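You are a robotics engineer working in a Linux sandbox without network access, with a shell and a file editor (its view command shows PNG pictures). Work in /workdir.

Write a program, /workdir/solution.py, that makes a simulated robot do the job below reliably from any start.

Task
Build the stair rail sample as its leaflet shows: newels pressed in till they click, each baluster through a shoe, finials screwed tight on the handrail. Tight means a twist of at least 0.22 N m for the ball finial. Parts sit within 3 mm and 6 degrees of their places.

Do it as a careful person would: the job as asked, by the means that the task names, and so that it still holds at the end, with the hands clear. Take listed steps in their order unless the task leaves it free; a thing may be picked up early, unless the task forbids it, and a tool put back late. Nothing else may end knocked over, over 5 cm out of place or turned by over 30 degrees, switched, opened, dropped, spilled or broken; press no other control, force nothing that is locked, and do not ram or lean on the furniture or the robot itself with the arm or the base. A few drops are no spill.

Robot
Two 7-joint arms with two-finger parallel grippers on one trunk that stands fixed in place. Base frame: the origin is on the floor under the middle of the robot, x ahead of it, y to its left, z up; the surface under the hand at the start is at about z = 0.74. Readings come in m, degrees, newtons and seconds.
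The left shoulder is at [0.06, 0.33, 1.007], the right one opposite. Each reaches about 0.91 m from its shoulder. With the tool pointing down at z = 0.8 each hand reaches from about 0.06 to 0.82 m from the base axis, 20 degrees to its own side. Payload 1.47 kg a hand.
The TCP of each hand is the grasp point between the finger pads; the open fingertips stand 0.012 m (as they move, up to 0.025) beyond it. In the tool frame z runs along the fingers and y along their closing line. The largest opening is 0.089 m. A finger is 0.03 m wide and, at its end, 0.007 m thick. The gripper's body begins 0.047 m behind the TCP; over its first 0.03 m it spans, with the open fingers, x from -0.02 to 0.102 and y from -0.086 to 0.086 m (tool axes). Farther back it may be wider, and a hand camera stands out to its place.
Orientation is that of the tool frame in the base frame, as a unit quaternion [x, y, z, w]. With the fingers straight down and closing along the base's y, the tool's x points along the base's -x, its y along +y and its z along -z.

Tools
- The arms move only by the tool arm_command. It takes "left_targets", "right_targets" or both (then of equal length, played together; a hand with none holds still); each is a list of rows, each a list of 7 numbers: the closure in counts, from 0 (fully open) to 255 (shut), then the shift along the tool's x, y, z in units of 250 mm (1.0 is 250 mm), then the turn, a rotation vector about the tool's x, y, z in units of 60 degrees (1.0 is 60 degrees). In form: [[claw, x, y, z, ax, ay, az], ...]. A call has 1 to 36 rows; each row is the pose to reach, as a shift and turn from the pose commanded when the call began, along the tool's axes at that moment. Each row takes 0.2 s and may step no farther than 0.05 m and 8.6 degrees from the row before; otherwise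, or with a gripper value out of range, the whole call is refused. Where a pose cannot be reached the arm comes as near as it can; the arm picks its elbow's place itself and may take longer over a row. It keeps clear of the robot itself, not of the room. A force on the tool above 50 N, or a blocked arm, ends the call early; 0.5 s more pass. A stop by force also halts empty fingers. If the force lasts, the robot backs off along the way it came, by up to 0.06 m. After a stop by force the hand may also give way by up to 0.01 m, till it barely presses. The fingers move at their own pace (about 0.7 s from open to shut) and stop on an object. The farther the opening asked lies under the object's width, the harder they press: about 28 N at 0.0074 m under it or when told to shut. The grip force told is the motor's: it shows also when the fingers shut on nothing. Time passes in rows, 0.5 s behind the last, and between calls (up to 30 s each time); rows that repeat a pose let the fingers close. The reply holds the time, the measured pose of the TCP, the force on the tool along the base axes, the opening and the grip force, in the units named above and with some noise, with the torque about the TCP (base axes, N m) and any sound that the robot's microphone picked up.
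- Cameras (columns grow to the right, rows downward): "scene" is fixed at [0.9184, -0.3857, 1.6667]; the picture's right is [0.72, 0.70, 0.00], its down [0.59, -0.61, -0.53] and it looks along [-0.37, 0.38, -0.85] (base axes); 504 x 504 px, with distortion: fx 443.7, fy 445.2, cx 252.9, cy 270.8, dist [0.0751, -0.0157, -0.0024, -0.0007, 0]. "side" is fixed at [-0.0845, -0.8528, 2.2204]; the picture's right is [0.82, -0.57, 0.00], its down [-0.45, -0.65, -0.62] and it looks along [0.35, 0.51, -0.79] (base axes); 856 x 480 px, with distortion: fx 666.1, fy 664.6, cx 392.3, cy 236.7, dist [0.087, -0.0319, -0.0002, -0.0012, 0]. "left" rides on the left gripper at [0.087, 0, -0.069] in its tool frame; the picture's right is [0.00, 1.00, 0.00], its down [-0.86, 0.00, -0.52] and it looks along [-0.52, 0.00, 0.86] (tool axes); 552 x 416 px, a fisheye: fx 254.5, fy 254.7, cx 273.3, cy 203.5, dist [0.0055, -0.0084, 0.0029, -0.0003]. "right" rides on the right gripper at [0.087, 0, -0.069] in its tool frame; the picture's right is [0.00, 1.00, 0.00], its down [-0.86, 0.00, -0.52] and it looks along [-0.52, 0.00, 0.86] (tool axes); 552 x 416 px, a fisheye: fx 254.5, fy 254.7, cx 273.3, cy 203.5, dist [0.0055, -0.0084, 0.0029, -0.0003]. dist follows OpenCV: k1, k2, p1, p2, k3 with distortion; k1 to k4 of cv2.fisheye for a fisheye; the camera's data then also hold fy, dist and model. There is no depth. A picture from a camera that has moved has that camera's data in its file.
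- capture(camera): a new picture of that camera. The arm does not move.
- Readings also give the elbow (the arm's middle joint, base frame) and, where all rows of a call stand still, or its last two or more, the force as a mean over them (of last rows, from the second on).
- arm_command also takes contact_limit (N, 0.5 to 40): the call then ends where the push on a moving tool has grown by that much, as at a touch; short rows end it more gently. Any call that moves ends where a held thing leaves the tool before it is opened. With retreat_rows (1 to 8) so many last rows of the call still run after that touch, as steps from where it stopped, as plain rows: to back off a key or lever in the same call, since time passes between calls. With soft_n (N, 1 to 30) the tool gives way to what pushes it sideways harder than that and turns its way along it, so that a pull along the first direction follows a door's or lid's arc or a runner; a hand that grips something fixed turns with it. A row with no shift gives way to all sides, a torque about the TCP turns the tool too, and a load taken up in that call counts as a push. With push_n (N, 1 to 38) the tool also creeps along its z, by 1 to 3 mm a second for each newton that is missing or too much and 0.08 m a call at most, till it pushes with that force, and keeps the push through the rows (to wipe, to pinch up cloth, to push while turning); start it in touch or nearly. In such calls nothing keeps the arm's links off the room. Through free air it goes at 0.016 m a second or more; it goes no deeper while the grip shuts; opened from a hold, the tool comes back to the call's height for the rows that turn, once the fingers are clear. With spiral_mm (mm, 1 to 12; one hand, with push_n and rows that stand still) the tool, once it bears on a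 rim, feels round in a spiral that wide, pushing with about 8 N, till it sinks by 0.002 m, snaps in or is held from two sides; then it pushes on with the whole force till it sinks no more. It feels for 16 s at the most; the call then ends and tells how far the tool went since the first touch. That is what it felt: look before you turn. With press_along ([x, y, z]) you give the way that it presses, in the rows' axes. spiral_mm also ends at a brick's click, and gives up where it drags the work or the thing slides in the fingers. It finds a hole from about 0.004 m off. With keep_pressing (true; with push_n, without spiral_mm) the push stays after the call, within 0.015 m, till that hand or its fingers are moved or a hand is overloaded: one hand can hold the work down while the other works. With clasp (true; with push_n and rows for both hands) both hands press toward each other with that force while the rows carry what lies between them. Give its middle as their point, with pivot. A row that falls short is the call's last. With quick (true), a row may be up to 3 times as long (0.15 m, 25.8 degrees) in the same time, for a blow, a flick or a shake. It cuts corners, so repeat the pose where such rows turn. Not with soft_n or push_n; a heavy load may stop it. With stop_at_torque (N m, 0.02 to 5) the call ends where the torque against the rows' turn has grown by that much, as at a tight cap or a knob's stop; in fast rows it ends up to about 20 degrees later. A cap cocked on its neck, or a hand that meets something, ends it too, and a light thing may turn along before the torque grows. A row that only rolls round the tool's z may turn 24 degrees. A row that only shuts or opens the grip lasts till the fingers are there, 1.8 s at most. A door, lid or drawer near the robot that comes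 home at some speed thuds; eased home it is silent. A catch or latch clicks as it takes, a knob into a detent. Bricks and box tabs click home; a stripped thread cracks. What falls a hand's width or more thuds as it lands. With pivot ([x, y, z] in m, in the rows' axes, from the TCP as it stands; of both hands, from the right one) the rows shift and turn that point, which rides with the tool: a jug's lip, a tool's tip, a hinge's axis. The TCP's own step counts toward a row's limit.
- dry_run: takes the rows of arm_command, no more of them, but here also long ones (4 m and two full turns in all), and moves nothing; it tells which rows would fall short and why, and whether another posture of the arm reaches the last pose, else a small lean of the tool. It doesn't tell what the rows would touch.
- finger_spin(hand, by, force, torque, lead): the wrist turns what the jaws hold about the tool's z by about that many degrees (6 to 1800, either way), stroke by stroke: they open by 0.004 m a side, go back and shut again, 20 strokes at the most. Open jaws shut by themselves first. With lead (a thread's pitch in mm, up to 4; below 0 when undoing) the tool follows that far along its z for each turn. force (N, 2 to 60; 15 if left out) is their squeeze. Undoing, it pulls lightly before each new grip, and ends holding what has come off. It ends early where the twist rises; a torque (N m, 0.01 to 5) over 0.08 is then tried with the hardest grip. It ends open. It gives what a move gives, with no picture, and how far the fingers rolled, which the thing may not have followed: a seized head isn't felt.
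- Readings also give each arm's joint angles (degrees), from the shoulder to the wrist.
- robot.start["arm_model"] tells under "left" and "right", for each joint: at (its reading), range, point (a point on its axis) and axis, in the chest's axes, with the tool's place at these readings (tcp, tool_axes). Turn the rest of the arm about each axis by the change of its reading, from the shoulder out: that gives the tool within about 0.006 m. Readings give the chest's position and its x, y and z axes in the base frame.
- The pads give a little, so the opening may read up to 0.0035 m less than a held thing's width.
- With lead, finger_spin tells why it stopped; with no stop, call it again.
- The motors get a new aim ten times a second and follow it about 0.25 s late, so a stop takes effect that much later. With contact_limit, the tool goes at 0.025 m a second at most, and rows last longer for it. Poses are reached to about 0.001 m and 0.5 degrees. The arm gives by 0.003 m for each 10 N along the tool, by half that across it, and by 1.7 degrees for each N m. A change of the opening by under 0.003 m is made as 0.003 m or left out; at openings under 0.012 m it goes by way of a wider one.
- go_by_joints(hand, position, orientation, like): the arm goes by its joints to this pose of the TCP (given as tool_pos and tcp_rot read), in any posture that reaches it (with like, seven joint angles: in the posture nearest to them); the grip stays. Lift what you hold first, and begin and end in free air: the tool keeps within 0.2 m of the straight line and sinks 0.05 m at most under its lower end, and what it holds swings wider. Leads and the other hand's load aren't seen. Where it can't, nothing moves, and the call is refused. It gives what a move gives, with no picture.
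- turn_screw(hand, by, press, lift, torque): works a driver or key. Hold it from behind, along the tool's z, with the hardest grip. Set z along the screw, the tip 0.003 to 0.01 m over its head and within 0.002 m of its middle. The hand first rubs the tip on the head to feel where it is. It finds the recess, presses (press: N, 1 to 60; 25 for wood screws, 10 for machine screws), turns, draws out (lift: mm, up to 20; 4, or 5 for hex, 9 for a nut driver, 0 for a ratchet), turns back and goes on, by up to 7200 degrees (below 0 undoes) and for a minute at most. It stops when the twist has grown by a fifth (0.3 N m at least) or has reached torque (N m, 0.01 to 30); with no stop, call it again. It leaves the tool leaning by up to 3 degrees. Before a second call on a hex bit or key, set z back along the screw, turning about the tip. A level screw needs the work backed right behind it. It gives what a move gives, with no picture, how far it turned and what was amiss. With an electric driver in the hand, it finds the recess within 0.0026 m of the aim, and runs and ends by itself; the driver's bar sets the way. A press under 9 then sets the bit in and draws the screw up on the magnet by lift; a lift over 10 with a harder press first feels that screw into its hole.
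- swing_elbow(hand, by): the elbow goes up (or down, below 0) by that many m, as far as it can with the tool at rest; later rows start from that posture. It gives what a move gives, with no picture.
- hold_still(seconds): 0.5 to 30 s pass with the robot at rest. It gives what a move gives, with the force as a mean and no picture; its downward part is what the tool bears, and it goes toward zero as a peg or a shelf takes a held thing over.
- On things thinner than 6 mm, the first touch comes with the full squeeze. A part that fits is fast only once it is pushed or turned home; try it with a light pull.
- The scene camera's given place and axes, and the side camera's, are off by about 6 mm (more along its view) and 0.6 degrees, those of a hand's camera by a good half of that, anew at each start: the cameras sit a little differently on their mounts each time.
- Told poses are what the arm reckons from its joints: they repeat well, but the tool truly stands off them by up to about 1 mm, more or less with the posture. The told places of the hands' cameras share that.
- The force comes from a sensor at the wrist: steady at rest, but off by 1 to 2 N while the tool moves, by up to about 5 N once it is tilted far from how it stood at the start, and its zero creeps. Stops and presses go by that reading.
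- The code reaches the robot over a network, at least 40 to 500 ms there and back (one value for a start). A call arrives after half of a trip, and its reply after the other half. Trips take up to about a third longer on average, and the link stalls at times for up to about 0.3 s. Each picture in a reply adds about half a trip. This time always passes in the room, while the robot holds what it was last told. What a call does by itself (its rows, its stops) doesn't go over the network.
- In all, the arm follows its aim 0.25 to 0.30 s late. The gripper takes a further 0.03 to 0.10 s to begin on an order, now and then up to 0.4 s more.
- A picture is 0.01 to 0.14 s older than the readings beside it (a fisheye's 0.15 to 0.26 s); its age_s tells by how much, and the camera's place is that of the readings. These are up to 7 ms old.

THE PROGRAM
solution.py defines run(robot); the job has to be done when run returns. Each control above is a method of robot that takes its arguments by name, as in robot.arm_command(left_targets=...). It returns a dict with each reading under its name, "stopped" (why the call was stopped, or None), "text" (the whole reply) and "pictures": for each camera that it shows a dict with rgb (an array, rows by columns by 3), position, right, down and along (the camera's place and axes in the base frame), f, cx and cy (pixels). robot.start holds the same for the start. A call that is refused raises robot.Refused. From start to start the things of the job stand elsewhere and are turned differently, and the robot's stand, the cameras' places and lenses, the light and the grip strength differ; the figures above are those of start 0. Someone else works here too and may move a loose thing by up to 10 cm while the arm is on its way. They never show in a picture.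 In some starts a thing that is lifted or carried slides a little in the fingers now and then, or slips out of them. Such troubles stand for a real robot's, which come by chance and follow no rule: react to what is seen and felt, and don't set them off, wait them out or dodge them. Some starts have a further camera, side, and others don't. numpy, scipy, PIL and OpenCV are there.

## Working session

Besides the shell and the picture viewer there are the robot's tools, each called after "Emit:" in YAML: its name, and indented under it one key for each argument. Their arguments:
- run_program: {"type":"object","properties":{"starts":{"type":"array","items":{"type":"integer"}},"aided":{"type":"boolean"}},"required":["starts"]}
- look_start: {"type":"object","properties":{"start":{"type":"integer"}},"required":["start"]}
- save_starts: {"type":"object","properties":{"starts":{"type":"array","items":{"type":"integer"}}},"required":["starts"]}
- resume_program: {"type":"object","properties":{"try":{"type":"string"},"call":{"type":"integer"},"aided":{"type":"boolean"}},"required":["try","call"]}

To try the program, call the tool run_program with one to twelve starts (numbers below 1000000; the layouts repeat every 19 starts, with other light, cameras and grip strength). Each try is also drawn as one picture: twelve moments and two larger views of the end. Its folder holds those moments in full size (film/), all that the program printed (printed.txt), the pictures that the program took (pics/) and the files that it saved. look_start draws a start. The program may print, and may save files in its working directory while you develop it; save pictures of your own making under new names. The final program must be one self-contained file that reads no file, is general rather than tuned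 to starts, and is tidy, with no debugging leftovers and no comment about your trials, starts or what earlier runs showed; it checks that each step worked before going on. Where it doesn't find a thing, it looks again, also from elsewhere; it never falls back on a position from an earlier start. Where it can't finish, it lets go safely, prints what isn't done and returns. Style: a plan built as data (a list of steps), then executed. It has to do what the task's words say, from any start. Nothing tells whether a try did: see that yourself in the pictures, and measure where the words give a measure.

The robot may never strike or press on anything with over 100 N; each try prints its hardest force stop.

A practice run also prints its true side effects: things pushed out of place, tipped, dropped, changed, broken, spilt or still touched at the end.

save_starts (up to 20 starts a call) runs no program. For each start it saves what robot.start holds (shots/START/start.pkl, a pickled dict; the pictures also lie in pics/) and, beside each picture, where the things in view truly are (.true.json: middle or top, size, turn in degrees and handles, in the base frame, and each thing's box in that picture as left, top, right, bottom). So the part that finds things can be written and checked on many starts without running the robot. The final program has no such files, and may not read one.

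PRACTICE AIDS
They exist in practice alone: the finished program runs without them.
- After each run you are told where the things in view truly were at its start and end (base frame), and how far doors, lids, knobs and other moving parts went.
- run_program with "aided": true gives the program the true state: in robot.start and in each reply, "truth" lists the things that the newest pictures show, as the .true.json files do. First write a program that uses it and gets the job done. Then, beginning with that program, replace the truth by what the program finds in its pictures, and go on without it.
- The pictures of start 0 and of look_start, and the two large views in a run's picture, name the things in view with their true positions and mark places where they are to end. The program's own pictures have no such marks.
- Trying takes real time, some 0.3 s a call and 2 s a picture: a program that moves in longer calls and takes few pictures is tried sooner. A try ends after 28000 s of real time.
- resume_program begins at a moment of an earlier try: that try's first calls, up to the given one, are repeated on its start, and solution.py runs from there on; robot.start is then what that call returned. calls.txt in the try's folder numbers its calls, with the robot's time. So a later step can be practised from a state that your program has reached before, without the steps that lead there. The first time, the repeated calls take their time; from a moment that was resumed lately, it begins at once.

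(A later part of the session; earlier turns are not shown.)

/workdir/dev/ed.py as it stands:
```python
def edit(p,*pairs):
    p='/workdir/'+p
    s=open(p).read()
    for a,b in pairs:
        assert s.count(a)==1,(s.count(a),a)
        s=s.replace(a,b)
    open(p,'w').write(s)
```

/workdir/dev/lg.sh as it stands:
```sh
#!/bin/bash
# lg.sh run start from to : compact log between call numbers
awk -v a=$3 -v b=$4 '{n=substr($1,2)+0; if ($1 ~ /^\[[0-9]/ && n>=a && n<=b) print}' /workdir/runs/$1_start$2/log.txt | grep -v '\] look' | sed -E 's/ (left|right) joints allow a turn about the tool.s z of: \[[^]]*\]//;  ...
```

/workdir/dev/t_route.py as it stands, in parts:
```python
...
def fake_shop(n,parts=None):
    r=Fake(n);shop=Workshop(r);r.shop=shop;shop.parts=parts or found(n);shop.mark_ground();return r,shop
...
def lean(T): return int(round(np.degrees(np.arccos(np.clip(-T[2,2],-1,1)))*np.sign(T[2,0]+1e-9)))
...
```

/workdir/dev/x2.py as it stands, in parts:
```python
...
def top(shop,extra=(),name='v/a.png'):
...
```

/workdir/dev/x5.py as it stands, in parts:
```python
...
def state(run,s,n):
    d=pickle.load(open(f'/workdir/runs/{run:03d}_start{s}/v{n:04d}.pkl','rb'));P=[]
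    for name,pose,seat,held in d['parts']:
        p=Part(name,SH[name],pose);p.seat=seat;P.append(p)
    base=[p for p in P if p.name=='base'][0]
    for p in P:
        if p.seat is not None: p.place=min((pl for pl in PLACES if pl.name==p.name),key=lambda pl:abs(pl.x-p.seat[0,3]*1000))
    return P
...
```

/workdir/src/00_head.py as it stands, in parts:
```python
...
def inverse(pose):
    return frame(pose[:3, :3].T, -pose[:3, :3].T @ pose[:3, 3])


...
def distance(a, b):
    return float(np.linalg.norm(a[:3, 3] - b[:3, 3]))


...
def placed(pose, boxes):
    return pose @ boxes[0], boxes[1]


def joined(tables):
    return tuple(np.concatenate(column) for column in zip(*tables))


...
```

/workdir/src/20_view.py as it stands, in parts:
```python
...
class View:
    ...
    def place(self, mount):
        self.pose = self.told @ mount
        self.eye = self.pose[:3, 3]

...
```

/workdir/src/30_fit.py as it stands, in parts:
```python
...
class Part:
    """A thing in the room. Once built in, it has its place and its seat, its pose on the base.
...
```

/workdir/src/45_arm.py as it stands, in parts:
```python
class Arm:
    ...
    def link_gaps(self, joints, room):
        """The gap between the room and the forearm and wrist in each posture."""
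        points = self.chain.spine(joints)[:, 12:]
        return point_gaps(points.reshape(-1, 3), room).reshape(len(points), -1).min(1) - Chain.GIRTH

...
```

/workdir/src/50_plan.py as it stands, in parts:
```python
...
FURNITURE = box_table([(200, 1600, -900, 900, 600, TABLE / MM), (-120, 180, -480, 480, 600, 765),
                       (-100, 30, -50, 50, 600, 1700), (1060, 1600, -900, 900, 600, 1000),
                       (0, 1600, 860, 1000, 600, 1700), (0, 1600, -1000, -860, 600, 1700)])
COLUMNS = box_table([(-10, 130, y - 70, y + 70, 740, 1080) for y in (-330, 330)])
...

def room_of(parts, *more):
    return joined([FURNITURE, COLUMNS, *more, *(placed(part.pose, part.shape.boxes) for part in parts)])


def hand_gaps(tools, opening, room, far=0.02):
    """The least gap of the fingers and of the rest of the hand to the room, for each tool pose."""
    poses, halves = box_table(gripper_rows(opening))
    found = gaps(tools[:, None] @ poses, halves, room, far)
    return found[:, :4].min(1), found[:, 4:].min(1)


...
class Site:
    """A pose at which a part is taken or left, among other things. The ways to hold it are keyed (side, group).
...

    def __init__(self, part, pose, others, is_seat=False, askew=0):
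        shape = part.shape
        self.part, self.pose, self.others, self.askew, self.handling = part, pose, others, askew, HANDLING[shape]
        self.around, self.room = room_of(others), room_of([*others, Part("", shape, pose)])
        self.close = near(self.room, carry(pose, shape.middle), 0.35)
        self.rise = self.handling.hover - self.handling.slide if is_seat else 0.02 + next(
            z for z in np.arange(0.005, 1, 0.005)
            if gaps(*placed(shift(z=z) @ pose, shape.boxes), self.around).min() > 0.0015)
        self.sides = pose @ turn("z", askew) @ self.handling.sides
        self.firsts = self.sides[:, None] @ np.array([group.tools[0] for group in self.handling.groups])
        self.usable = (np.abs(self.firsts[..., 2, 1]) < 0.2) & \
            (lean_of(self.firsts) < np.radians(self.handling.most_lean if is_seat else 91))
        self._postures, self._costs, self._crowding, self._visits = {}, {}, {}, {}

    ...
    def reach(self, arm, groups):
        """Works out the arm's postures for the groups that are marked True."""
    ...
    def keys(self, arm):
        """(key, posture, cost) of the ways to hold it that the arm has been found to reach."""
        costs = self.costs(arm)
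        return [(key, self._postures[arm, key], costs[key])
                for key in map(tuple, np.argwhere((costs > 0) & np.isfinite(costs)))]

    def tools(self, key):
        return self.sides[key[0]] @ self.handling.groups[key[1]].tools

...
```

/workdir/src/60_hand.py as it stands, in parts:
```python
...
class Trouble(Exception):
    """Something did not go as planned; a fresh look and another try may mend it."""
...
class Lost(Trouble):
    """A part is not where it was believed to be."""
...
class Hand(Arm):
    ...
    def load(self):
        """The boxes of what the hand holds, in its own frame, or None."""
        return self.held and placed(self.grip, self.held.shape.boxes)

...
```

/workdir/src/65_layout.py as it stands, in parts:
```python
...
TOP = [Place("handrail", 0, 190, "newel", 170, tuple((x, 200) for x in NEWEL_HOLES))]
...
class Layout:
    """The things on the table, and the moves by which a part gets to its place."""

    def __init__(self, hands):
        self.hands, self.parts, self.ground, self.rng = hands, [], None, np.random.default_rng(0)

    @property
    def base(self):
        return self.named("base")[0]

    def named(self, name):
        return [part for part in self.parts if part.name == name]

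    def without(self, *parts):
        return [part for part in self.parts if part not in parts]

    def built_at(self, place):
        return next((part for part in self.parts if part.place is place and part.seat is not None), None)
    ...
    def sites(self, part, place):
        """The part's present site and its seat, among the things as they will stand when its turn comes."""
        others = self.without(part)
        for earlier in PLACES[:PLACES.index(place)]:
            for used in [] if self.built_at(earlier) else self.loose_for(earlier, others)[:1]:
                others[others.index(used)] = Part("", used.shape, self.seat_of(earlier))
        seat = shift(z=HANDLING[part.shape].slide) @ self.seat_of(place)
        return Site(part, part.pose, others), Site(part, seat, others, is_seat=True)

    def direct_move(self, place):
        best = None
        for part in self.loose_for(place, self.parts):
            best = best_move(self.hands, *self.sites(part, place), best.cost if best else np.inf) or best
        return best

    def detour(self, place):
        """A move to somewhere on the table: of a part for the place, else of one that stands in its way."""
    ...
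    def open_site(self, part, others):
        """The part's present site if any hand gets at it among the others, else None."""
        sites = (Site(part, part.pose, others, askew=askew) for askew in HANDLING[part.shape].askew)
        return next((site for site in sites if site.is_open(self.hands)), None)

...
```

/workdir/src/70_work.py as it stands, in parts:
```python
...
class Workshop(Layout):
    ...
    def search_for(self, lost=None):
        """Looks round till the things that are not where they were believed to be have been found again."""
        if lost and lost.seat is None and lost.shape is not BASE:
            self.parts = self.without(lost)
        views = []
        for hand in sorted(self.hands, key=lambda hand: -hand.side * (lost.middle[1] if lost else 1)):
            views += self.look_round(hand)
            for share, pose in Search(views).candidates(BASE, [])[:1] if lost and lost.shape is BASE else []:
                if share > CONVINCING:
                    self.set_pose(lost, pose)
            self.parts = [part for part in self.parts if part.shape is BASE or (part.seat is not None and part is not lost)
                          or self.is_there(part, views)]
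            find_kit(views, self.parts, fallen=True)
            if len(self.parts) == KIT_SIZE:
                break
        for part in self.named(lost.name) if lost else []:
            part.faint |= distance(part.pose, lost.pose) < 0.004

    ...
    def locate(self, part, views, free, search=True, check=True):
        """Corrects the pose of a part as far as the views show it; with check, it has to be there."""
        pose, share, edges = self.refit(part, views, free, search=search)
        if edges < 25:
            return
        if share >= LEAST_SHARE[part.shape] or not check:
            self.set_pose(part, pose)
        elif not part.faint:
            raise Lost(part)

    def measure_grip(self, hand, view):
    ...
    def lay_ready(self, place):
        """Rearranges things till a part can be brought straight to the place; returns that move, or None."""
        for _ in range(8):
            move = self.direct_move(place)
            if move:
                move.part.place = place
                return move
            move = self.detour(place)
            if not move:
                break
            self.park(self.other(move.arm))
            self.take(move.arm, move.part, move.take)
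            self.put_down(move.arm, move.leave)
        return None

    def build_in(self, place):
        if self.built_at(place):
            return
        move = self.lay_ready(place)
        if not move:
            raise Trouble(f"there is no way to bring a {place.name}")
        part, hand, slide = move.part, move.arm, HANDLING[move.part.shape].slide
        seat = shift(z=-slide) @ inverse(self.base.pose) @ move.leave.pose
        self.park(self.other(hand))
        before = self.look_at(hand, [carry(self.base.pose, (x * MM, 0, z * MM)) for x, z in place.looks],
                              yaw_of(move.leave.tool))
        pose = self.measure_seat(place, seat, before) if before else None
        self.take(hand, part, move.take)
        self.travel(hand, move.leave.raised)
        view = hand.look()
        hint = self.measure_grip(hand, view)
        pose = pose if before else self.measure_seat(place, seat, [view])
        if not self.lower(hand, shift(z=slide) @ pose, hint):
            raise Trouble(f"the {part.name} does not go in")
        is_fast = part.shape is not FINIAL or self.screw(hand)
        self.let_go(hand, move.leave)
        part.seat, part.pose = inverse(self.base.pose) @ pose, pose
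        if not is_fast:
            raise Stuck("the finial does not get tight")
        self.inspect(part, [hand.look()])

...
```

```bash
cd /workdir; dev/lg.sh 013 24 444 478 260; echo; dev/lg.sh 013 22 115 128 260; echo; dev/lg.sh 011 14 85 96 260
```

```text
[444 1004s] == inspect oak skirt
[444 1004s] fit oak skirt moved [-2.82 1.08 0. ] 1.0deg share 0.59/143 vs truth [2.02 0.11 -0. ] yaw -0.4 tilt 0.0/0
[444 1004s] == build_in handrail
[444 1004s] #### direct_move handrail 0 handrail left lean 0 0 askew 0 w 52/62 cost 1.2 from [333.04 -89.15 740. ] to [474.14 -95.1 930. ] 0s
[445 1008s] go_ l dJ1 J[65 10 7 98 -38 72 -77] p [358.4 -142. 1048.6] F [-0.3, -0.1, -0.1] w 0.0686 
[446 1009s] go_ l dJ9 J[41 0 -9 109 0 70 -55] p [466. 75. 1009.7] F [-0.6, -0.6, -0.2] w 0.0686 
[449 1015s] go_ l dJ0 J[49 32 0 75 18 55 -46] p [480.1 -235.3 1003.2] F [-0.3, -0.5, -0.1] w 0.0686 
[451 1016s] fit base moved [-1.98 -0.03 0. ] 0.3deg share 0.66/521 vs truth [0.16 -0.54 0.5 ] yaw 0.3 tilt 0.0/0
[451 1016s] fit oak newel moved [-1.18 0.55 0. ] 0.1deg share 0.51/160 vs truth [0.78 0.45 -0.5 ] yaw 0.1 tilt 0.0/0
[451 1016s] fit white newel moved [-1.05 0.6 0. ] 0.2deg share 0.55/267 vs truth [0.37 0.26 -0.5 ] yaw 0.3 tilt 0.0/0
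[451 1016s] == take left handrail
[452 1019s] arm l 1r c77 d[0. 0. 0.] a0.0 p [480.1 -235.4 1003.3] F [-0.3, -0.2, -0.1] w 0.062 
[453 1021s] go_ l dJ1 J[49 18 0 90 19 54 -47] p [443.2 -187. 1042.8] F [-0.1, -0.5, 0.0] w 0.062 
[454 1022s] go_ l dJ0 J[61 32 0 81 2 66 -27] p [360. -222.6 922. ] F [-0.2, 0.1, 0.3] w 0.062 
[455 1024s] go_ l dJ0 J[64 44 0 76 0 60 -22] p [341.1 -259. 830.2] F [-0.2, -0.2, -0.6] w 0.062 
[458 1030s] go_ l dJ1 J[60 5 2 120 -17 48 -8] p [340.2 -100.5 927.7] F [-0.2, -0.5, 0.0] w 0.062 
[459 1032s] go_ l dJ9 J[51 2 -11 126 -83 2 42] p [459.8 -94.5 1001.5] F [-0.3, -0.2, -0.1] w 0.062 
[460 1035s] go_ l dJ13 J[37 -2 -19 133 -147 -44 88] p [322.6 109.8 913.2] F [0.0, -0.1, -0.2] w 0.062 
[461 1038s] go_ l dJ1 J[17 8 -3 142 -130 -32 64] p [322.1 110.4 823. ] F [-0.1, -0.5, -0.1] w 0.062 
[464 1042s] go_ l dJ5 J[21 -2 -3 133 -146 -45 87] p [321.3 109.6 912.9] F [-0.2, -0.2, -0.4] w 0.062 
[465 1045s] go_ l dJ7 J[32 -5 5 133 -73 5 29] p [468.6 -47.6 1012.3] F [-0.3, -0.6, 0.0] w 0.062 
[466 1047s] go_ l dJ2 J[56 -8 2 132 0 56 -30] p [285.1 -19. 929.3] F [-0.2, -0.5, -0.1] w 0.062 
[467 1049s] go_ l dJ2 J[58 15 -2 120 1 45 -30] p [332.5 -89.4 838.9] F [-0.1, -0.5, 0.0] w 0.062 
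[469 1050s] fit handrail moved [1.08 -0.87 0.28] 0.0deg share 0.70/464 vs truth [0.11 -0.02 0.28] yaw -0.2 tilt 0.0/0
[470 1053s] arm l 1r c77 d[1.18 -1.18 -0.41] a0.0 p [333.3 -90.2 839.3] F [-0.2, -0.4, -0.2] w 0.062 
[471 1057s] arm l 18r c77 d[-0. -0. 70.] a0.0 {'contact_limit': 8} p [333.3 -90.1 769.2] F [-0.2, -0.5, 0.0] w 0.062 
[472 1059s] arm l 1r c255 d[0. 0. 0.] a0.0 p [333.3 -90.1 769.6] F [0.1, -0.8, -0.1] w 0.0519 
[474 1060s] fit handrail moved [-0.27 -0.01 0.64] 0.0deg share 0.82/94 vs truth [-0.16 -0.03 0.92] yaw -0.2 tilt 0.0/0
[475 1063s] arm l 3r c255 d[-0.02 0.19 -24.72] a0.0 p [332.8 -89.9 793.9] F [-0.3, -0.4, -5.2] w 0.0515 
[476 1065s] go_ l dJ2 J[56 4 2 101 0 75 -30] p [331.7 -91. 1038.4] F [-0.1, -0.4, -0.4] w 0.0 STOP stopped (left hand): the held thing left the tool; the commanded pose is now the measured one heard: thud stopped (left hand): the held thing left the tool; the 
[476 1065s] TROUBLE in build_in the handrail slipped out of the fingers
[476 1065s] == clear_hands
[476 1065s] == search_for handrail
[477 1069s] go_ l dJ2 J[-34 -36 -1 127 -1 89 -35] p [299. 499.8 1098.9] F [-0.3, -0.4, 0.0] w 0.0 
[478 1073s] go_ r dJ6 J[-12 12 6 91 -1 78 -152] p [592.6 -392.4 1040.1] F [0.2, -0.3, 0.5] w 0.014 

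[115 232s] go_ r dJ0 J[16 -7 -1 119 0 69 36] p [483.8 -217.4 1005. ] F [-0.3, -0.2, -0.3] w 0.042 
[116 234s] go_ r dJ0 J[4 -11 0 124 0 67 36] p [475.8 -304.8 998.1] F [0.2, -0.1, -0.6] w 0.042 
[117 237s] go_ r dJ0 J[3 2 0 138 0 40 36] p [475.8 -305. 838.9] F [0.1, -0.1, -0.2] w 0.042 
[119 238s] fit shoe moved [-0.8 -0.05 0.05] 0.2deg share 0.89/57 vs truth [-1.91 0.25 0.05] yaw -0.1 tilt 0.0/0
[120 240s] arm r 1r c135 d[-0.87 0.42 -0.31] a0.2 p [474.5 -304.6 840.1] F [0.1, 0.1, -0.4] w 0.042 
[121 244s] arm r 18r c135 d[-0. 0. 70.] a0.0 {'contact_limit': 8} p [474.6 -305.1 769.3] F [0.1, -0.1, -0.4] w 0.042 
[122 245s] arm r 1r c255 d[0. 0. 0.] a0.0 p [474.4 -305.2 769.2] F [-0.1, -0.1, 0.0] w 0.032 
[124 247s] fit shoe moved [-0.53 -0.39 0.03] 0.3deg share 0.67/104 vs truth [-1.45 0.86 0.08] yaw 0.2 tilt 0.0/0
[125 249s] arm r 3r c255 d[-0.11 0.12 -25.03] a0.0 p [474.2 -305.5 794.8] F [0.0, 0.0, -0.8] w 0.032 
[126 251s] go_ r dJ16 J[2 -8 0 137 0 48 34] p [469. -316. 903.8] F [-1.0, 0.3, 4.9] M [-0.05, -0.19, -0.06] w 0.0 STOP stopped (right hand): the held thing left the tool; the commanded pose is now the measured one stopped (right hand): the held thing left the 
[126 251s] TROUBLE in build_in the shoe slipped out of the fingers
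[126 251s] == clear_hands
[126 251s] == search_for shoe
[127 254s] go_ r dJ2 J[7 24 2 74 -1 82 -63] p [645.8 -242.9 1041.3] F [0.3, -0.2, -0.4] w 0.0 
[128 256s] arm r 1r c0 d[0. 0. 0.] a0.0 p [645.5 -242.9 1040.9] F [0.0, 0.1, -0.4] w 0.0887 

[85 129s] go_ r dJ2 J[-6 -2 -2 117 0 66 -5] p [514. -397.9 981.3] F [-0.2, -0.4, 0.1] w 0.042 
[86 131s] go_ r dJ0 J[-19 23 0 109 0 48 -14] p [573.2 -511.6 839.2] F [0.0, -0.4, -0.1] w 0.042 
[88 132s] fit shoe moved [-0.33 -0.49 0.03] 0.0deg share 0.88/59 vs truth [0.43 -0.64 0.03] yaw 0.2 tilt 0.0/0
[89 133s] arm r 1r c135 d[-0.32 0.72 -0.22] a0.0 p [573.3 -511.4 839.1] F [-0.1, -0.5, 0.4] w 0.042 
[90 137s] arm r 18r c135 d[0. 0. 70.] a0.0 {'contact_limit': 8} p [572.9 -512.3 769. ] F [-0.2, -0.7, 0.5] w 0.042 
[91 138s] arm r 1r c255 d[0. 0. 0.] a0.0 p [572.5 -512.2 769. ] F [0.0, -0.5, 0.6] w 0.032 
[93 139s] fit shoe moved [-0.33 -0.43 -0.09] 0.2deg share 0.63/107 vs truth [0.09 -1.07 -0.06] yaw 0.1 tilt 0.0/0
[94 140s] arm r 3r c255 d[-0.52 -0.02 -24.95] a0.0 p [572.2 -511.7 794.3] F [-0.1, -0.5, 0.4] w 0.0268 
[95 142s] go_ r dJ11 J[-19 27 0 111 0 42 -14] p [572.1 -511.7 793.9] F [0.1, -0.2, 0.2] w 0.0 STOP stopped (right hand): the held thing left the tool; the commanded pose is now the measured one stopped (right hand): the held thing left the tool; the commanded 
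[95 142s] TROUBLE in build_in the shoe slipped out of the fingers
[95 142s] == clear_hands
[95 142s] == search_for shoe
[96 144s] go_ r dJ1 J[6 35 1 56 -1 89 -89] p [687.6 -261. 1040.6] F [-0.1, -0.1, 0.2] w 0.0 
```

```bash
cd /workdir; dev/lg.sh 013 19 40 110 240; sed -n 1,12p runs/013_start24/calls.txt; sed -n 470,480p runs/013_start24/calls.txt | cut -c1-200
```

```text
[42 67s] go_ r dJ2 J[-1 26 -2 70 1 84 88] p [660.8 -350.1 1040.5] F [0.0, 0.1, 0.2] w 0.0887 
[45 70s] go_ r dJ1 J[23 11 0 92 0 78 113] p [550.5 -119.9 1040.3] F [0.1, -0.1, 0.1] w 0.0887 
[48 73s] go_ r dJ0 J[-13 -15 0 121 0 74 77] p [449.3 -421.1 1040. ] F [0.0, -0.2, 0.1] w 0.0887 
[50 74s] == build_in shoe rail
[50 74s] #### direct_move shoe rail 0 shoe rail left lean 0 0 askew 0 w 46/56 cost 1.4 from [710.57 121.85 740. ] to [566.34 87.57 772. ] 1s
[51 107s] go_ r dJ1 J[-33 -35 -1 126 -1 89 -34] p [300. -499.8 1100.3] F [0.1, 0.1, 0.0] w 0.0887 
[51 107s] == take left shoe rail
[52 108s] arm l 1r c94 d[0. 0. 0.] a0.0 p [299.8 500.2 1100. ] F [-0.2, -0.3, 0.2] w 0.056 
[53 111s] go_ l dJ1 J[17 52 1 62 -1 67 -89] p [710.3 121.8 836.7] F [-0.1, -0.4, 0.5] w 0.056 
[55 112s] fit shoe rail moved [-0.55 -0.18 0.02] 0.1deg share 0.78/290 vs truth [1.02 -0.33 -0.18] yaw 0.4 tilt 0.0/0
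[56 113s] arm l 1r c94 d[0.55 0.64 0.17] a0.1 p [709.6 121.8 836.8] F [-0.3, -0.4, 0.1] w 0.056 
[57 117s] arm l 18r c94 d[-0. -0. 70.] a0.0 {'contact_limit': 8} p [709.5 122.2 766. ] F [-0.2, 0.0, -0.1] w 0.056 
[58 119s] arm l 1r c255 d[0. 0. 0.] a0.0 p [709.6 121.9 766.9] F [0.1, -0.2, 0.1] w 0.046 
[60 120s] fit shoe rail moved [-0.7 -1.61 -0.36] 0.3deg share 0.57/214 vs truth [20.32 65.06 -0.54] yaw 0.1 tilt 0.0/0
[61 122s] arm l 3r c255 d[-0.16 0.07 -24.97] a0.0 p [709.5 122.2 791.9] F [0.0, -0.2, -1.7] w 0.046 
[62 123s] go_ l dJ0 J[17 51 2 63 -2 66 -88] p [709.2 123. 831.6] F [-0.3, -0.4, -1.1] w 0.046 
[63 126s] go_ l dJ0 J[22 34 1 87 -1 59 -73] p [630.5 95. 863. ] F [-0.1, -0.2, -1.4] w 0.046 
[64 127s] go_ l dJ1 J[25 27 1 105 0 49 -62] p [566.2 87.1 828.8] F [0.1, -0.6, -1.0] M [0.19, 0.01, 0.01] w 0.046 
[66 128s] fit shoe rail moved [-0.02 -0.12 0.12] 0.0deg share 0.50/214 vs truth [-1.74 66.98 -0.38] yaw -0.2 tilt 0.2/0
[66 128s] fit shoe rail moved [-0.02 -0.14 0.14] 0.0deg share 0.50/214 vs truth [-1.75 66.96 -0.37] yaw -0.2 tilt 0.2/0
[66 128s] fit base moved [0.36 0.56 0. ] 0.0deg share 0.62/192 vs truth [0.7 0.81 0.5 ] yaw -0.1 tilt 0.0/0
[66 128s] == lower left
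[67 130s] arm l 1r c255 d[-2.27 -0.83 0. ] a0.3 p [566.3 89.6 828.4] F [-0.2, -0.4, -1.3] w 0.046 
[68 132s] arm l 17r c255 d[0.18 -0.01 33.4 ] a0.0 {'contact_limit': 4} p [566.9 90.1 814. ] F [-0.2, -0.3, 0.1] w 0.046 STOP touch@10
[69 133s] arm l 2r c255 d[0.99 0. -2.42] a0.0 p [566.8 89.6 815.9] F [-0.3, -0.5, -1.0] M [0.16, -0.05, 0.0] w 0.046 
[70 135s] arm l 11r c255 d[0.11 -0.01 21.21] a0.0 {'contact_limit': 4} p [566.7 89.6 814. ] F [-0.2, -0.3, 0.3] w 0.046 STOP touch@5
[71 136s] arm l 2r c255 d[-2.01 0. -2.57] a0.0 p [566.5 91.5 816.1] F [-0.4, -0.1, -1.3] w 0.046 
[72 137s] arm l 11r c255 d[0.11 -0.01 21.21] a0.0 {'contact_limit': 4} p [566.9 91.6 814.1] F [-0.2, -0.3, 0.2] w 0.046 STOP touch@4
[73 138s] arm l 2r c255 d[0.99 -1. -2.48] a0.0 p [567.1 90.2 816.2] F [-0.2, -0.4, -1.2] w 0.046 
[74 140s] arm l 11r c255 d[0.11 -0.01 21.31] a0.0 {'contact_limit': 4} p [567.4 90.3 814. ] F [-0.4, -0.4, 0.1] w 0.046 STOP touch@5
[75 141s] arm l 2r c255 d[-0.01 2. -2.49] a0.0 p [565.6 91.2 816.4] F [-0.1, -0.3, -1.0] w 0.046 
[76 143s] arm l 11r c255 d[0.11 -0.01 21.21] a0.0 {'contact_limit': 4} p [565.5 90.7 814.1] F [-0.1, -0.5, 0.4] w 0.046 STOP touch@4
[77 144s] arm l 2r c255 d[0.99 -2. -2.49] a0.0 p [567. 89.4 815.8] F [-0.3, -0.2, -0.8] w 0.046 
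[78 145s] arm l 11r c255 d[0.11 -0.01 21.31] a0.0 {'contact_limit': 4} p [567.4 89.2 814.2] F [-0.3, -0.3, -0.1] w 0.046 STOP touch@4
[79 147s] arm l 2r c255 d[-0.01 2. -2.49] a0.0 p [565.6 90. 817. ] F [0.0, -0.3, -1.1] w 0.046 
[80 148s] arm l 11r c255 d[0.11 -0.01 21.41] a0.0 {'contact_limit': 4} p [565.7 89.8 813.9] F [0.0, -0.3, 0.3] w 0.046 STOP touch@4
[81 149s] arm l 2r c255 d[-2.01 -2. -2.47] a0.0 p [566.6 92. 816.1] F [-0.2, -0.4, -0.9] w 0.046 
[82 151s] arm l 11r c255 d[0.11 -0.01 21.11] a0.0 {'contact_limit': 4} p [567.4 91.4 814. ] F [0.2, -0.1, 0.3] w 0.046 STOP touch@4
[83 152s] arm l 2r c255 d[-0.01 2. -2.49] a0.0 p [565. 91.5 816.3] F [-0.1, -0.3, -0.9] w 0.046 
[84 153s] arm l 11r c255 d[0.11 -0.01 21.21] a0.0 {'contact_limit': 4} p [565.7 91.7 813.9] F [-0.1, -0.2, 0.2] w 0.046 STOP touch@4
[85 154s] arm l 2r c255 d[2.99 -1. -2.49] a0.0 p [565.7 88.4 815.9] F [-0.3, -0.4, -0.9] w 0.046 
[86 156s] arm l 11r c255 d[0.11 -0.01 21.11] a0.0 {'contact_limit': 4} p [566.6 88.4 813.7] F [0.0, 0.0, 0.4] w 0.046 STOP touch@4
[87 157s] arm l 2r c255 d[-4.01 0. -2.57] a0.0 p [566.3 93.4 816.8] F [-0.3, -0.6, -0.9] M [0.18, -0.06, 0.0] w 0.046 
[88 158s] arm l 11r c255 d[0.11 -0.01 20.91] a0.0 {'contact_limit': 4} p [566.7 92.9 813.9] F [-0.4, -0.2, 0.7] w 0.046 STOP touch@4
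[89 159s] arm l 2r c255 d[3.99 -1. -2.61] a0.0 p [567. 88.5 816.9] F [-0.5, -0.1, -0.7] w 0.046 
[90 161s] arm l 11r c255 d[0.11 -0.01 21.11] a0.0 {'contact_limit': 4} p [567.3 88.6 814. ] F [-0.3, -0.4, 0.5] w 0.046 STOP touch@4
[91 162s] arm l 2r c255 d[-0.01 2. -2.49] a0.0 p [564.7 88.9 816.4] F [-0.3, -0.2, -0.7] w 0.046 
[92 163s] arm l 11r c255 d[0.11 -0.01 21.21] a0.0 {'contact_limit': 4} p [565.5 88.7 814. ] F [-0.6, -0.1, 0.3] w 0.046 STOP touch@4
[93 164s] arm l 2r c255 d[-4.01 -2. -2.56] a0.0 p [566.8 93. 816.3] F [-0.2, 0.0, -1.1] w 0.046 
[94 166s] arm l 11r c255 d[0.11 -0.01 21.21] a0.0 {'contact_limit': 4} p [567.7 92.8 813.9] F [0.0, -0.5, -0.1] w 0.046 STOP touch@5
[95 167s] arm l 2r c255 d[-0.01 2. -2.48] a0.0 p [564.8 92.7 816.1] F [-0.3, -0.2, -0.8] w 0.046 
[96 168s] arm l 11r c255 d[0.11 -0.01 21.11] a0.0 {'contact_limit': 4} p [565.6 93. 813.9] F [-0.4, 0.0, 0.5] w 0.046 STOP touch@4
[97 169s] arm l 2r c255 d[4.99 -1. -2.62] a0.0 p [566.1 88. 816.4] F [-0.5, -0.1, -0.5] w 0.046 
[98 170s] arm l 11r c255 d[0.11 -0.01 21.11] a0.0 {'contact_limit': 4} p [566.8 88.4 814. ] F [-0.3, -0.5, 0.6] M [0.2, -0.07, 0.0] w 0.046 STOP touch@4
[99 172s] arm l 2r c255 d[-6.01 0. -2.46] a0.0 p [566.1 93.7 816. ] F [0.1, -0.4, -0.9] w 0.046 
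[100 173s] arm l 11r c255 d[0.11 -0.01 21.21] a0.0 {'contact_limit': 4} p [566.4 93.6 813.9] F [-0.4, -0.3, 0.7] w 0.046 STOP touch@4
[101 174s] arm l 2r c255 d[2.99 -2. -2.49] a0.0 p [568.2 90.7 816.2] F [-0.6, -0.3, -0.9] w 0.046 
[102 176s] arm l 11r c255 d[0.11 -0.01 21.11] a0.0 {'contact_limit': 4} p [568.7 90.9 814. ] F [-0.3, -0.3, 0.7] w 0.046 STOP touch@4
[103 177s] arm l 2r c255 d[-0.01 4. -2.49] a0.0 p [563.7 90.5 816.7] F [-0.3, -0.4, -0.7] w 0.046 
[104 178s] arm l 11r c255 d[0.11 -0.01 21.21] a0.0 {'contact_limit': 4} p [564.6 91. 813.8] F [0.1, -0.4, 0.7] w 0.046 STOP touch@4
[105 179s] arm l 2r c255 d[0.99 -4. -2.58] a0.0 p [568.5 90.3 816.7] F [0.0, -0.3, -0.4] w 0.046 
[106 180s] arm l 11r c255 d[0.11 -0.01 21.01] a0.0 {'contact_limit': 4} p [568.7 89.6 813.8] F [-0.3, -0.6, 0.9] M [0.17, -0.05, 0.01] w 0.046 STOP touch@4
[107 182s] arm l 2r c255 d[-0.01 4. -2.58] a0.0 p [564.3 90.5 815.7] F [-0.4, -0.2, -0.8] w 0.046 
[108 184s] arm l 11r c255 d[0.11 -0.01 21.01] a0.0 {'contact_limit': 4} p [564.6 90.1 813.9] F [-0.4, -0.2, 0.7] w 0.046 STOP touch@4
[109 185s] arm l 2r c255 d[-2.01 -4. -2.47] a0.0 p [568.1 92.3 816.5] F [-0.4, -0.4, -0.6] w 0.046 
[110 186s] arm l 11r c255 d[0.11 -0.01 21.11] a0.0 {'contact_limit': 4} p [568.2 92.2 814. ] F [-0.6, -0.2, 0.6] w 0.046 STOP touch@4
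1 4.8 s go_by_joints
2 7.1 s go_by_joints
3 8.6 s hold_still
4 9.1 s capture
5 11.7 s go_by_joints
6 13.2 s hold_still
7 13.8 s capture
8 17.4 s go_by_joints
9 18.9 s hold_still
10 19.5 s capture
11 21.8 s go_by_joints
12 23.3 s hold_still
470 1052.6 s arm_command
471 1057.1 s arm_command
472 1059.1 s arm_command
473 1060.5 s hold_still
474 1061.0 s capture
475 1063.0 s arm_command
476 1065.4 s go_by_joints
477 1068.6 s go_by_joints
478 1073.0 s go_by_joints
479 1074.8 s arm_command
480 1076.4 s hold_still
```

```bash
cd /workdir; export OMP_NUM_THREADS=1 OPENBLAS_NUM_THREADS=1; cat dev/S.py; ls runs/013_start27/v04[45]*; cat > /tmp/a.py <<'E'
import sys;sys.path.insert(0,'/workdir/dev')
from x5 import *
import glob
n=max(int(f[-8:-4]) for f in glob.glob('/workdir/runs/013_start27/v*.pkl') if int(f[-8:-4])<=450)
r,shop=fake_shop(8,state(13,27,n));cv2.imwrite('v/a.png',top(shop))
p=shop.named('handrail')[0]
print('seat coords',(inverse(shop.base.pose)@p.pose)[:3].round(3))
here,there=shop.sites(p,TOP[0])
for h in shop.hands:
    here.reach(h,True)
    for key,j,c in here.keys(h):
        T=here.tools(key);f,b=hand_gaps(T,0.057,here.close)
        print(h.name,key,lean(T[0]),round(c,2),f.max().round(4),b.max().round(4),h.link_gaps(j[None],here.around).round(4))
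print(pickle.load(open(f'/workdir/runs/013_start27/v{n:04d}.pkl','rb'))['truth'][0])
E
python3 /tmp/a.py 2>&1 | tail -60
```

```text
# from S import * : everything in src, plus loaders for saved data
import glob,pickle,time,sys,os
for _f in sorted(glob.glob('/workdir/src/*.py')): exec(compile(open(_f).read(),_f,'exec'))
np.set_printoptions(suppress=True,linewidth=200,precision=4)
def load_view(f,mount=np.eye(4),colour=None):
    d=pickle.load(open(f,'rb')); o=np.array(d['pic']['position'])
    h=min(HANDS,key=lambda h:np.linalg.norm(o-d['cmd'][h][0]))
    v=View(d['pic'],frame(d['cmd'][h][1],d['cmd'][h][0]),d['last'][h+'_grip_width'],mount,colour); v.hand=h; v.name=f
    return v
def survey(s,fresh=False):
    f=f'/workdir/sv/cal{s}.pkl'; out=[]
    cal=pickle.load(open(f,'rb')) if os.path.exists(f) and not fresh else {}
    for h in 'LR':
        vs=[load_view(f'/workdir/sv/{s}/{h}{k}.pkl',*cal.get(h,(np.eye(4),None))[:2]) for k in range(8)]
        if h not in cal:
            col=np.median([v.table_colour() for v in vs],0)
            for v in vs: v.balance(col)
            m=calibrate(vs); cal[h]=(m,col,0)
            pickle.dump(cal,open(f,'wb'))
        out+=vs
    return out,cal
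runs/013_start27/v0442.pkl
runs/013_start27/v0450.pkl
runs/013_start27/v0455.pkl
runs/013_start27/v0458.pkl
left (np.int64(1), np.int64(12)) 0 0.14 0.0014 0.02 [0.0656]
left (np.int64(1), np.int64(13)) 5 0.17 0.0013 0.02 [0.0639]
left (np.int64(1), np.int64(14)) 10 0.2 0.0013 0.02 [0.0624]
left (np.int64(1), np.int64(15)) 15 0.24 0.0013 0.02 [0.0618]
left (np.int64(1), np.int64(16)) 20 0.29 0.0013 0.02 [0.0633]
left (np.int64(1), np.int64(17)) 25 0.34 0.0013 0.02 [0.0608]
left (np.int64(1), np.int64(18)) 30 0.39 0.0013 0.0184 [0.0567]
left (np.int64(1), np.int64(19)) 35 0.44 0.0013 0.0156 [0.0493]
left (np.int64(1), np.int64(20)) 40 0.5 0.0013 0.0135 [0.0454]
left (np.int64(1), np.int64(21)) 45 0.56 0.0013 0.0096 [0.045]
left (np.int64(1), np.int64(22)) 50 0.62 0.0013 0.0058 [0.045]
left (np.int64(1), np.int64(23)) 55 0.69 0.0012 -0.0035 [0.045]
left (np.int64(1), np.int64(24)) 60 0.77 0.0012 -0.0129 [0.0451]
right (np.int64(0), np.int64(0)) -60 0.79 0.0012 -0.038 [0.0451]
right (np.int64(0), np.int64(1)) -55 0.72 0.0012 -0.0319 [0.045]
right (np.int64(0), np.int64(2)) -50 0.65 0.0013 -0.0321 [0.045]
right (np.int64(0), np.int64(3)) -45 0.59 0.0013 -0.0318 [0.045]
right (np.int64(0), np.int64(4)) -40 0.53 0.0013 -0.0235 [0.0454]
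right (np.int64(0), np.int64(5)) -35 0.47 0.0013 -0.0125 [0.0493]
right (np.int64(0), np.int64(6)) -30 0.41 0.0013 -0.0006 [0.0567]
right (np.int64(0), np.int64(7)) -25 0.35 0.0013 0.0112 [0.0608]
right (np.int64(0), np.int64(8)) -20 0.29 0.0013 0.02 [0.0633]
right (np.int64(0), np.int64(9)) -15 0.23 0.0013 0.02 [0.0618]
right (np.int64(0), np.int64(10)) -10 0.18 0.0013 0.02 [0.0624]
right (np.int64(0), np.int64(11)) -5 0.15 0.0013 0.02 [0.0639]
right (np.int64(0), np.int64(12)) 0 0.14 0.0014 0.02 [0.0656]
right (np.int64(0), np.int64(13)) 5 0.17 0.0014 0.02 [0.063]
right (np.int64(0), np.int64(14)) 10 0.2 0.0014 0.02 [0.0623]
right (np.int64(0), np.int64(15)) 15 0.24 0.0014 0.02 [0.0624]
right (np.int64(0), np.int64(16)) 20 0.29 0.0014 0.02 [0.0641]
right (np.int64(0), np.int64(17)) 25 0.33 0.0014 0.02 [0.0608]
right (np.int64(0), np.int64(18)) 30 0.38 0.0014 0.0184 [0.0548]
right (np.int64(0), np.int64(19)) 35 0.44 0.0014 0.0156 [0.0484]
right (np.int64(0), np.int64(20)) 40 0.5 0.0014 0.0135 [0.0457]
right (np.int64(0), np.int64(21)) 45 0.57 0.0014 0.0096 [0.0456]
right (np.int64(0), np.int64(22)) 50 0.75 0.0014 0.0058 [0.0456]
right (np.int64(1), np.int64(2)) -50 0.57 0.0014 -0.0321 [0.0456]
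right (np.int64(1), np.int64(3)) -45 0.38 0.0014 -0.0318 [0.0456]
right (np.int64(1), np.int64(4)) -40 0.3 0.0014 -0.0235 [0.0457]
right (np.int64(1), np.int64(5)) -35 0.24 0.0014 -0.0125 [0.0484]
right (np.int64(1), np.int64(6)) -30 0.2 0.0014 -0.0006 [0.0548]
right (np.int64(1), np.int64(7)) -25 0.16 0.0014 0.0112 [0.0608]
right (np.int64(1), np.int64(8)) -20 0.13 0.0014 0.02 [0.0641]
right (np.int64(1), np.int64(9)) -15 0.1 0.0014 0.02 [0.0624]
right (np.int64(1), np.int64(10)) -10 0.08 0.0014 0.02 [0.0623]
right (np.int64(1), np.int64(11)) -5 0.06 0.0014 0.02 [0.063]
right (np.int64(1), np.int64(12)) 0 0.05 0.0014 0.02 [0.0656]
right (np.int64(1), np.int64(13)) 5 0.09 0.0013 0.02 [0.0639]
right (np.int64(1), np.int64(14)) 10 0.14 0.0013 0.02 [0.0624]
right (np.int64(1), np.int64(15)) 15 0.21 0.0013 0.02 [0.0618]
right (np.int64(1), np.int64(16)) 20 0.29 0.0013 0.02 [0.0633]
right (np.int64(1), np.int64(17)) 25 0.36 0.0013 0.02 [0.0608]
right (np.int64(1), np.int64(18)) 30 0.44 0.0013 0.0184 [0.0567]
right (np.int64(1), np.int64(19)) 35 0.53 0.0013 0.0156 [0.0493]
right (np.int64(1), np.int64(20)) 40 0.61 0.0013 0.0135 [0.0454]
right (np.int64(1), np.int64(21)) 45 0.65 0.0013 0.0096 [-0.037]
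right (np.int64(1), np.int64(22)) 50 0.67 0.0013 0.0058 [-0.0194]
right (np.int64(1), np.int64(23)) 55 0.71 0.0012 -0.0035 [-0.0036]
right (np.int64(1), np.int64(24)) 60 0.77 0.0012 -0.0129 [0.006]
{'name': 'oak sample base', 'centre': [0.578, 0.03, 0.763], 'size': [0.42, 0.118, 0.047], 'yaw': -90.0, 'tilt': 0, 'foot_top_z': [0.74, 0.787]}
```

```bash
cd /workdir; cp -r src bak/src_1430; python3 - <<'E'
import sys;sys.path.insert(0,'dev')
from ed import edit
edit('src/50_plan.py',
('''def room_of(parts, *more):
    return joined([FURNITURE, COLUMNS, *more, *(placed(part.pose, part.shape.boxes) for part in parts)])
''','''def room_of(parts, *more, slack=0.0):
    """The boxes of the furniture and of the parts; the latter are taken to be smaller all round by slack."""
    boxes = (placed(part.pose, part.shape.boxes) for part in parts)
    return joined([FURNITURE, COLUMNS, *more, *((poses, halves - slack) for poses, halves in boxes)])
'''),
('''is_seat=False, askew=0):''','''is_seat=False, askew=0, slack=0.0):'''),
('''        self.around, self.room = room_of(others), room_of([*others, Part("", shape, pose)])
''','''        self.around = room_of(others, slack=slack)
        self.room = joined([self.around, placed(pose, shape.boxes)])
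'''))
edit('src/65_layout.py',
('''    """The things on the table, and the moves by which a part gets to its place."""

    def __init__(self, hands):
        self.hands, self.parts, self.ground, self.rng = hands, [], None, np.random.default_rng(0)
''','''    """The things on the table, and the moves by which a part gets to its place.

    slack is by how much the fingers may come closer to other things than they like, in taking a part.
    """

    def __init__(self, hands):
        self.hands, self.parts, self.ground, self.rng = hands, [], None, np.random.default_rng(0)
        self.slack = 0.0
'''),
('''Site(part, part.pose, others), Site(part, seat''','''Site(part, part.pose, others, slack=self.slack), Site(part, seat'''),
('''others, askew=askew) for''','''others, askew=askew, slack=self.slack) for'''),
('''    def direct_move(self, place):''','''    def next_move(self, place):
        """A move that brings a part to the place, else one that paves the way, else None; and whether it is direct."""
        for self.slack in (0.0, 0.002):
            direct = self.direct_move(place)
            move = direct or self.detour(place)
            if move:
                break
        return move, bool(direct)

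    def direct_move(self, place):'''))
edit('src/70_work.py',
('''            move = self.direct_move(place)
            if move:
                move.part.place = place
                return move
            move = self.detour(place)
            if not move:
''','''            move, is_direct = self.next_move(place)
            if is_direct:
                move.part.place = place
                return move
            if not move:
'''),
('''            part.faint |= distance(part.pose, lost.pose) < 0.004''','''            part.faint = lost.faint and distance(part.pose, lost.pose) < 0.004'''),
('''        elif not part.faint:
            raise Lost(part)''','''        elif not part.faint:
            part.faint = True
            raise Lost(part)'''),
('''raise Trouble(f"the {part.name} does not go in")''','''raise Lost(part, "does not go in")'''))
E
sed -n 1,3p dev/cache_hook.py | cut -c1-200; tail -n 12 dev/cache_hook.py | cut -c1-220; cat build.py
```

```text
CACHE={'[0.918, -0.386, 1.667][0.423, 0.1867, 1.0313]': (0, [([[0.999972, -0.007511, -0.000697, -0.002119], [0.007512, 0.999971, 0.0012, 0.002471], [0.000688, -0.001205, 0.999999, 0.003267]], [1.08140
def _cached(self,_):
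    st=self.hands[0].robot.start
CACHE={'[0.918, -0.386, 1.667][0.423, 0.1867, 1.0313]': (0, [([[0.999972, -0.007511, -0.000697, -0.002119], [0.007512, 0.999971, 0.0012, 0.002471], [0.000688, -0.001205, 0.999999, 0.003267]], [1.0814000368118286, 1.00559
def _cached(self,_):
    st=self.hands[0].robot.start
    key=str(np.round(st['pictures']['scene']['position'],3).tolist())+str(st['left_tool_pos'])
    if key not in CACHE: return _real_survey(self,_)
    s,cal,parts=CACHE[key]
    sh={n:x for n,x,_ in KIT}
    full=lambda m:frame(squared(np.array(m)[:,:3]),np.array(m)[:,3])
    for h,(m,c) in zip(self.hands,cal): h.mount,h.colour=full(m),np.array(c)
    self.parts+=[Part(n,sh[n],full(p)) for n,p in parts]
    self.mark_ground()
_real_survey=Workshop.survey; Workshop.survey=_cached
import glob,sys
# build.py [devfile] : concatenates src/*.py (+ a dev hook file) into solution.py
src=''.join(open(f).read() for f in sorted(glob.glob('/workdir/src/*.py'))).rstrip()+'\n'
def text(): return src
if __name__=='__main__':
    extra=''.join('\n\n'+open(f).read() for f in sys.argv[1:])
    open('/workdir/solution.py','w').write(src+extra)
    print(len(src.splitlines()),'lines')
```

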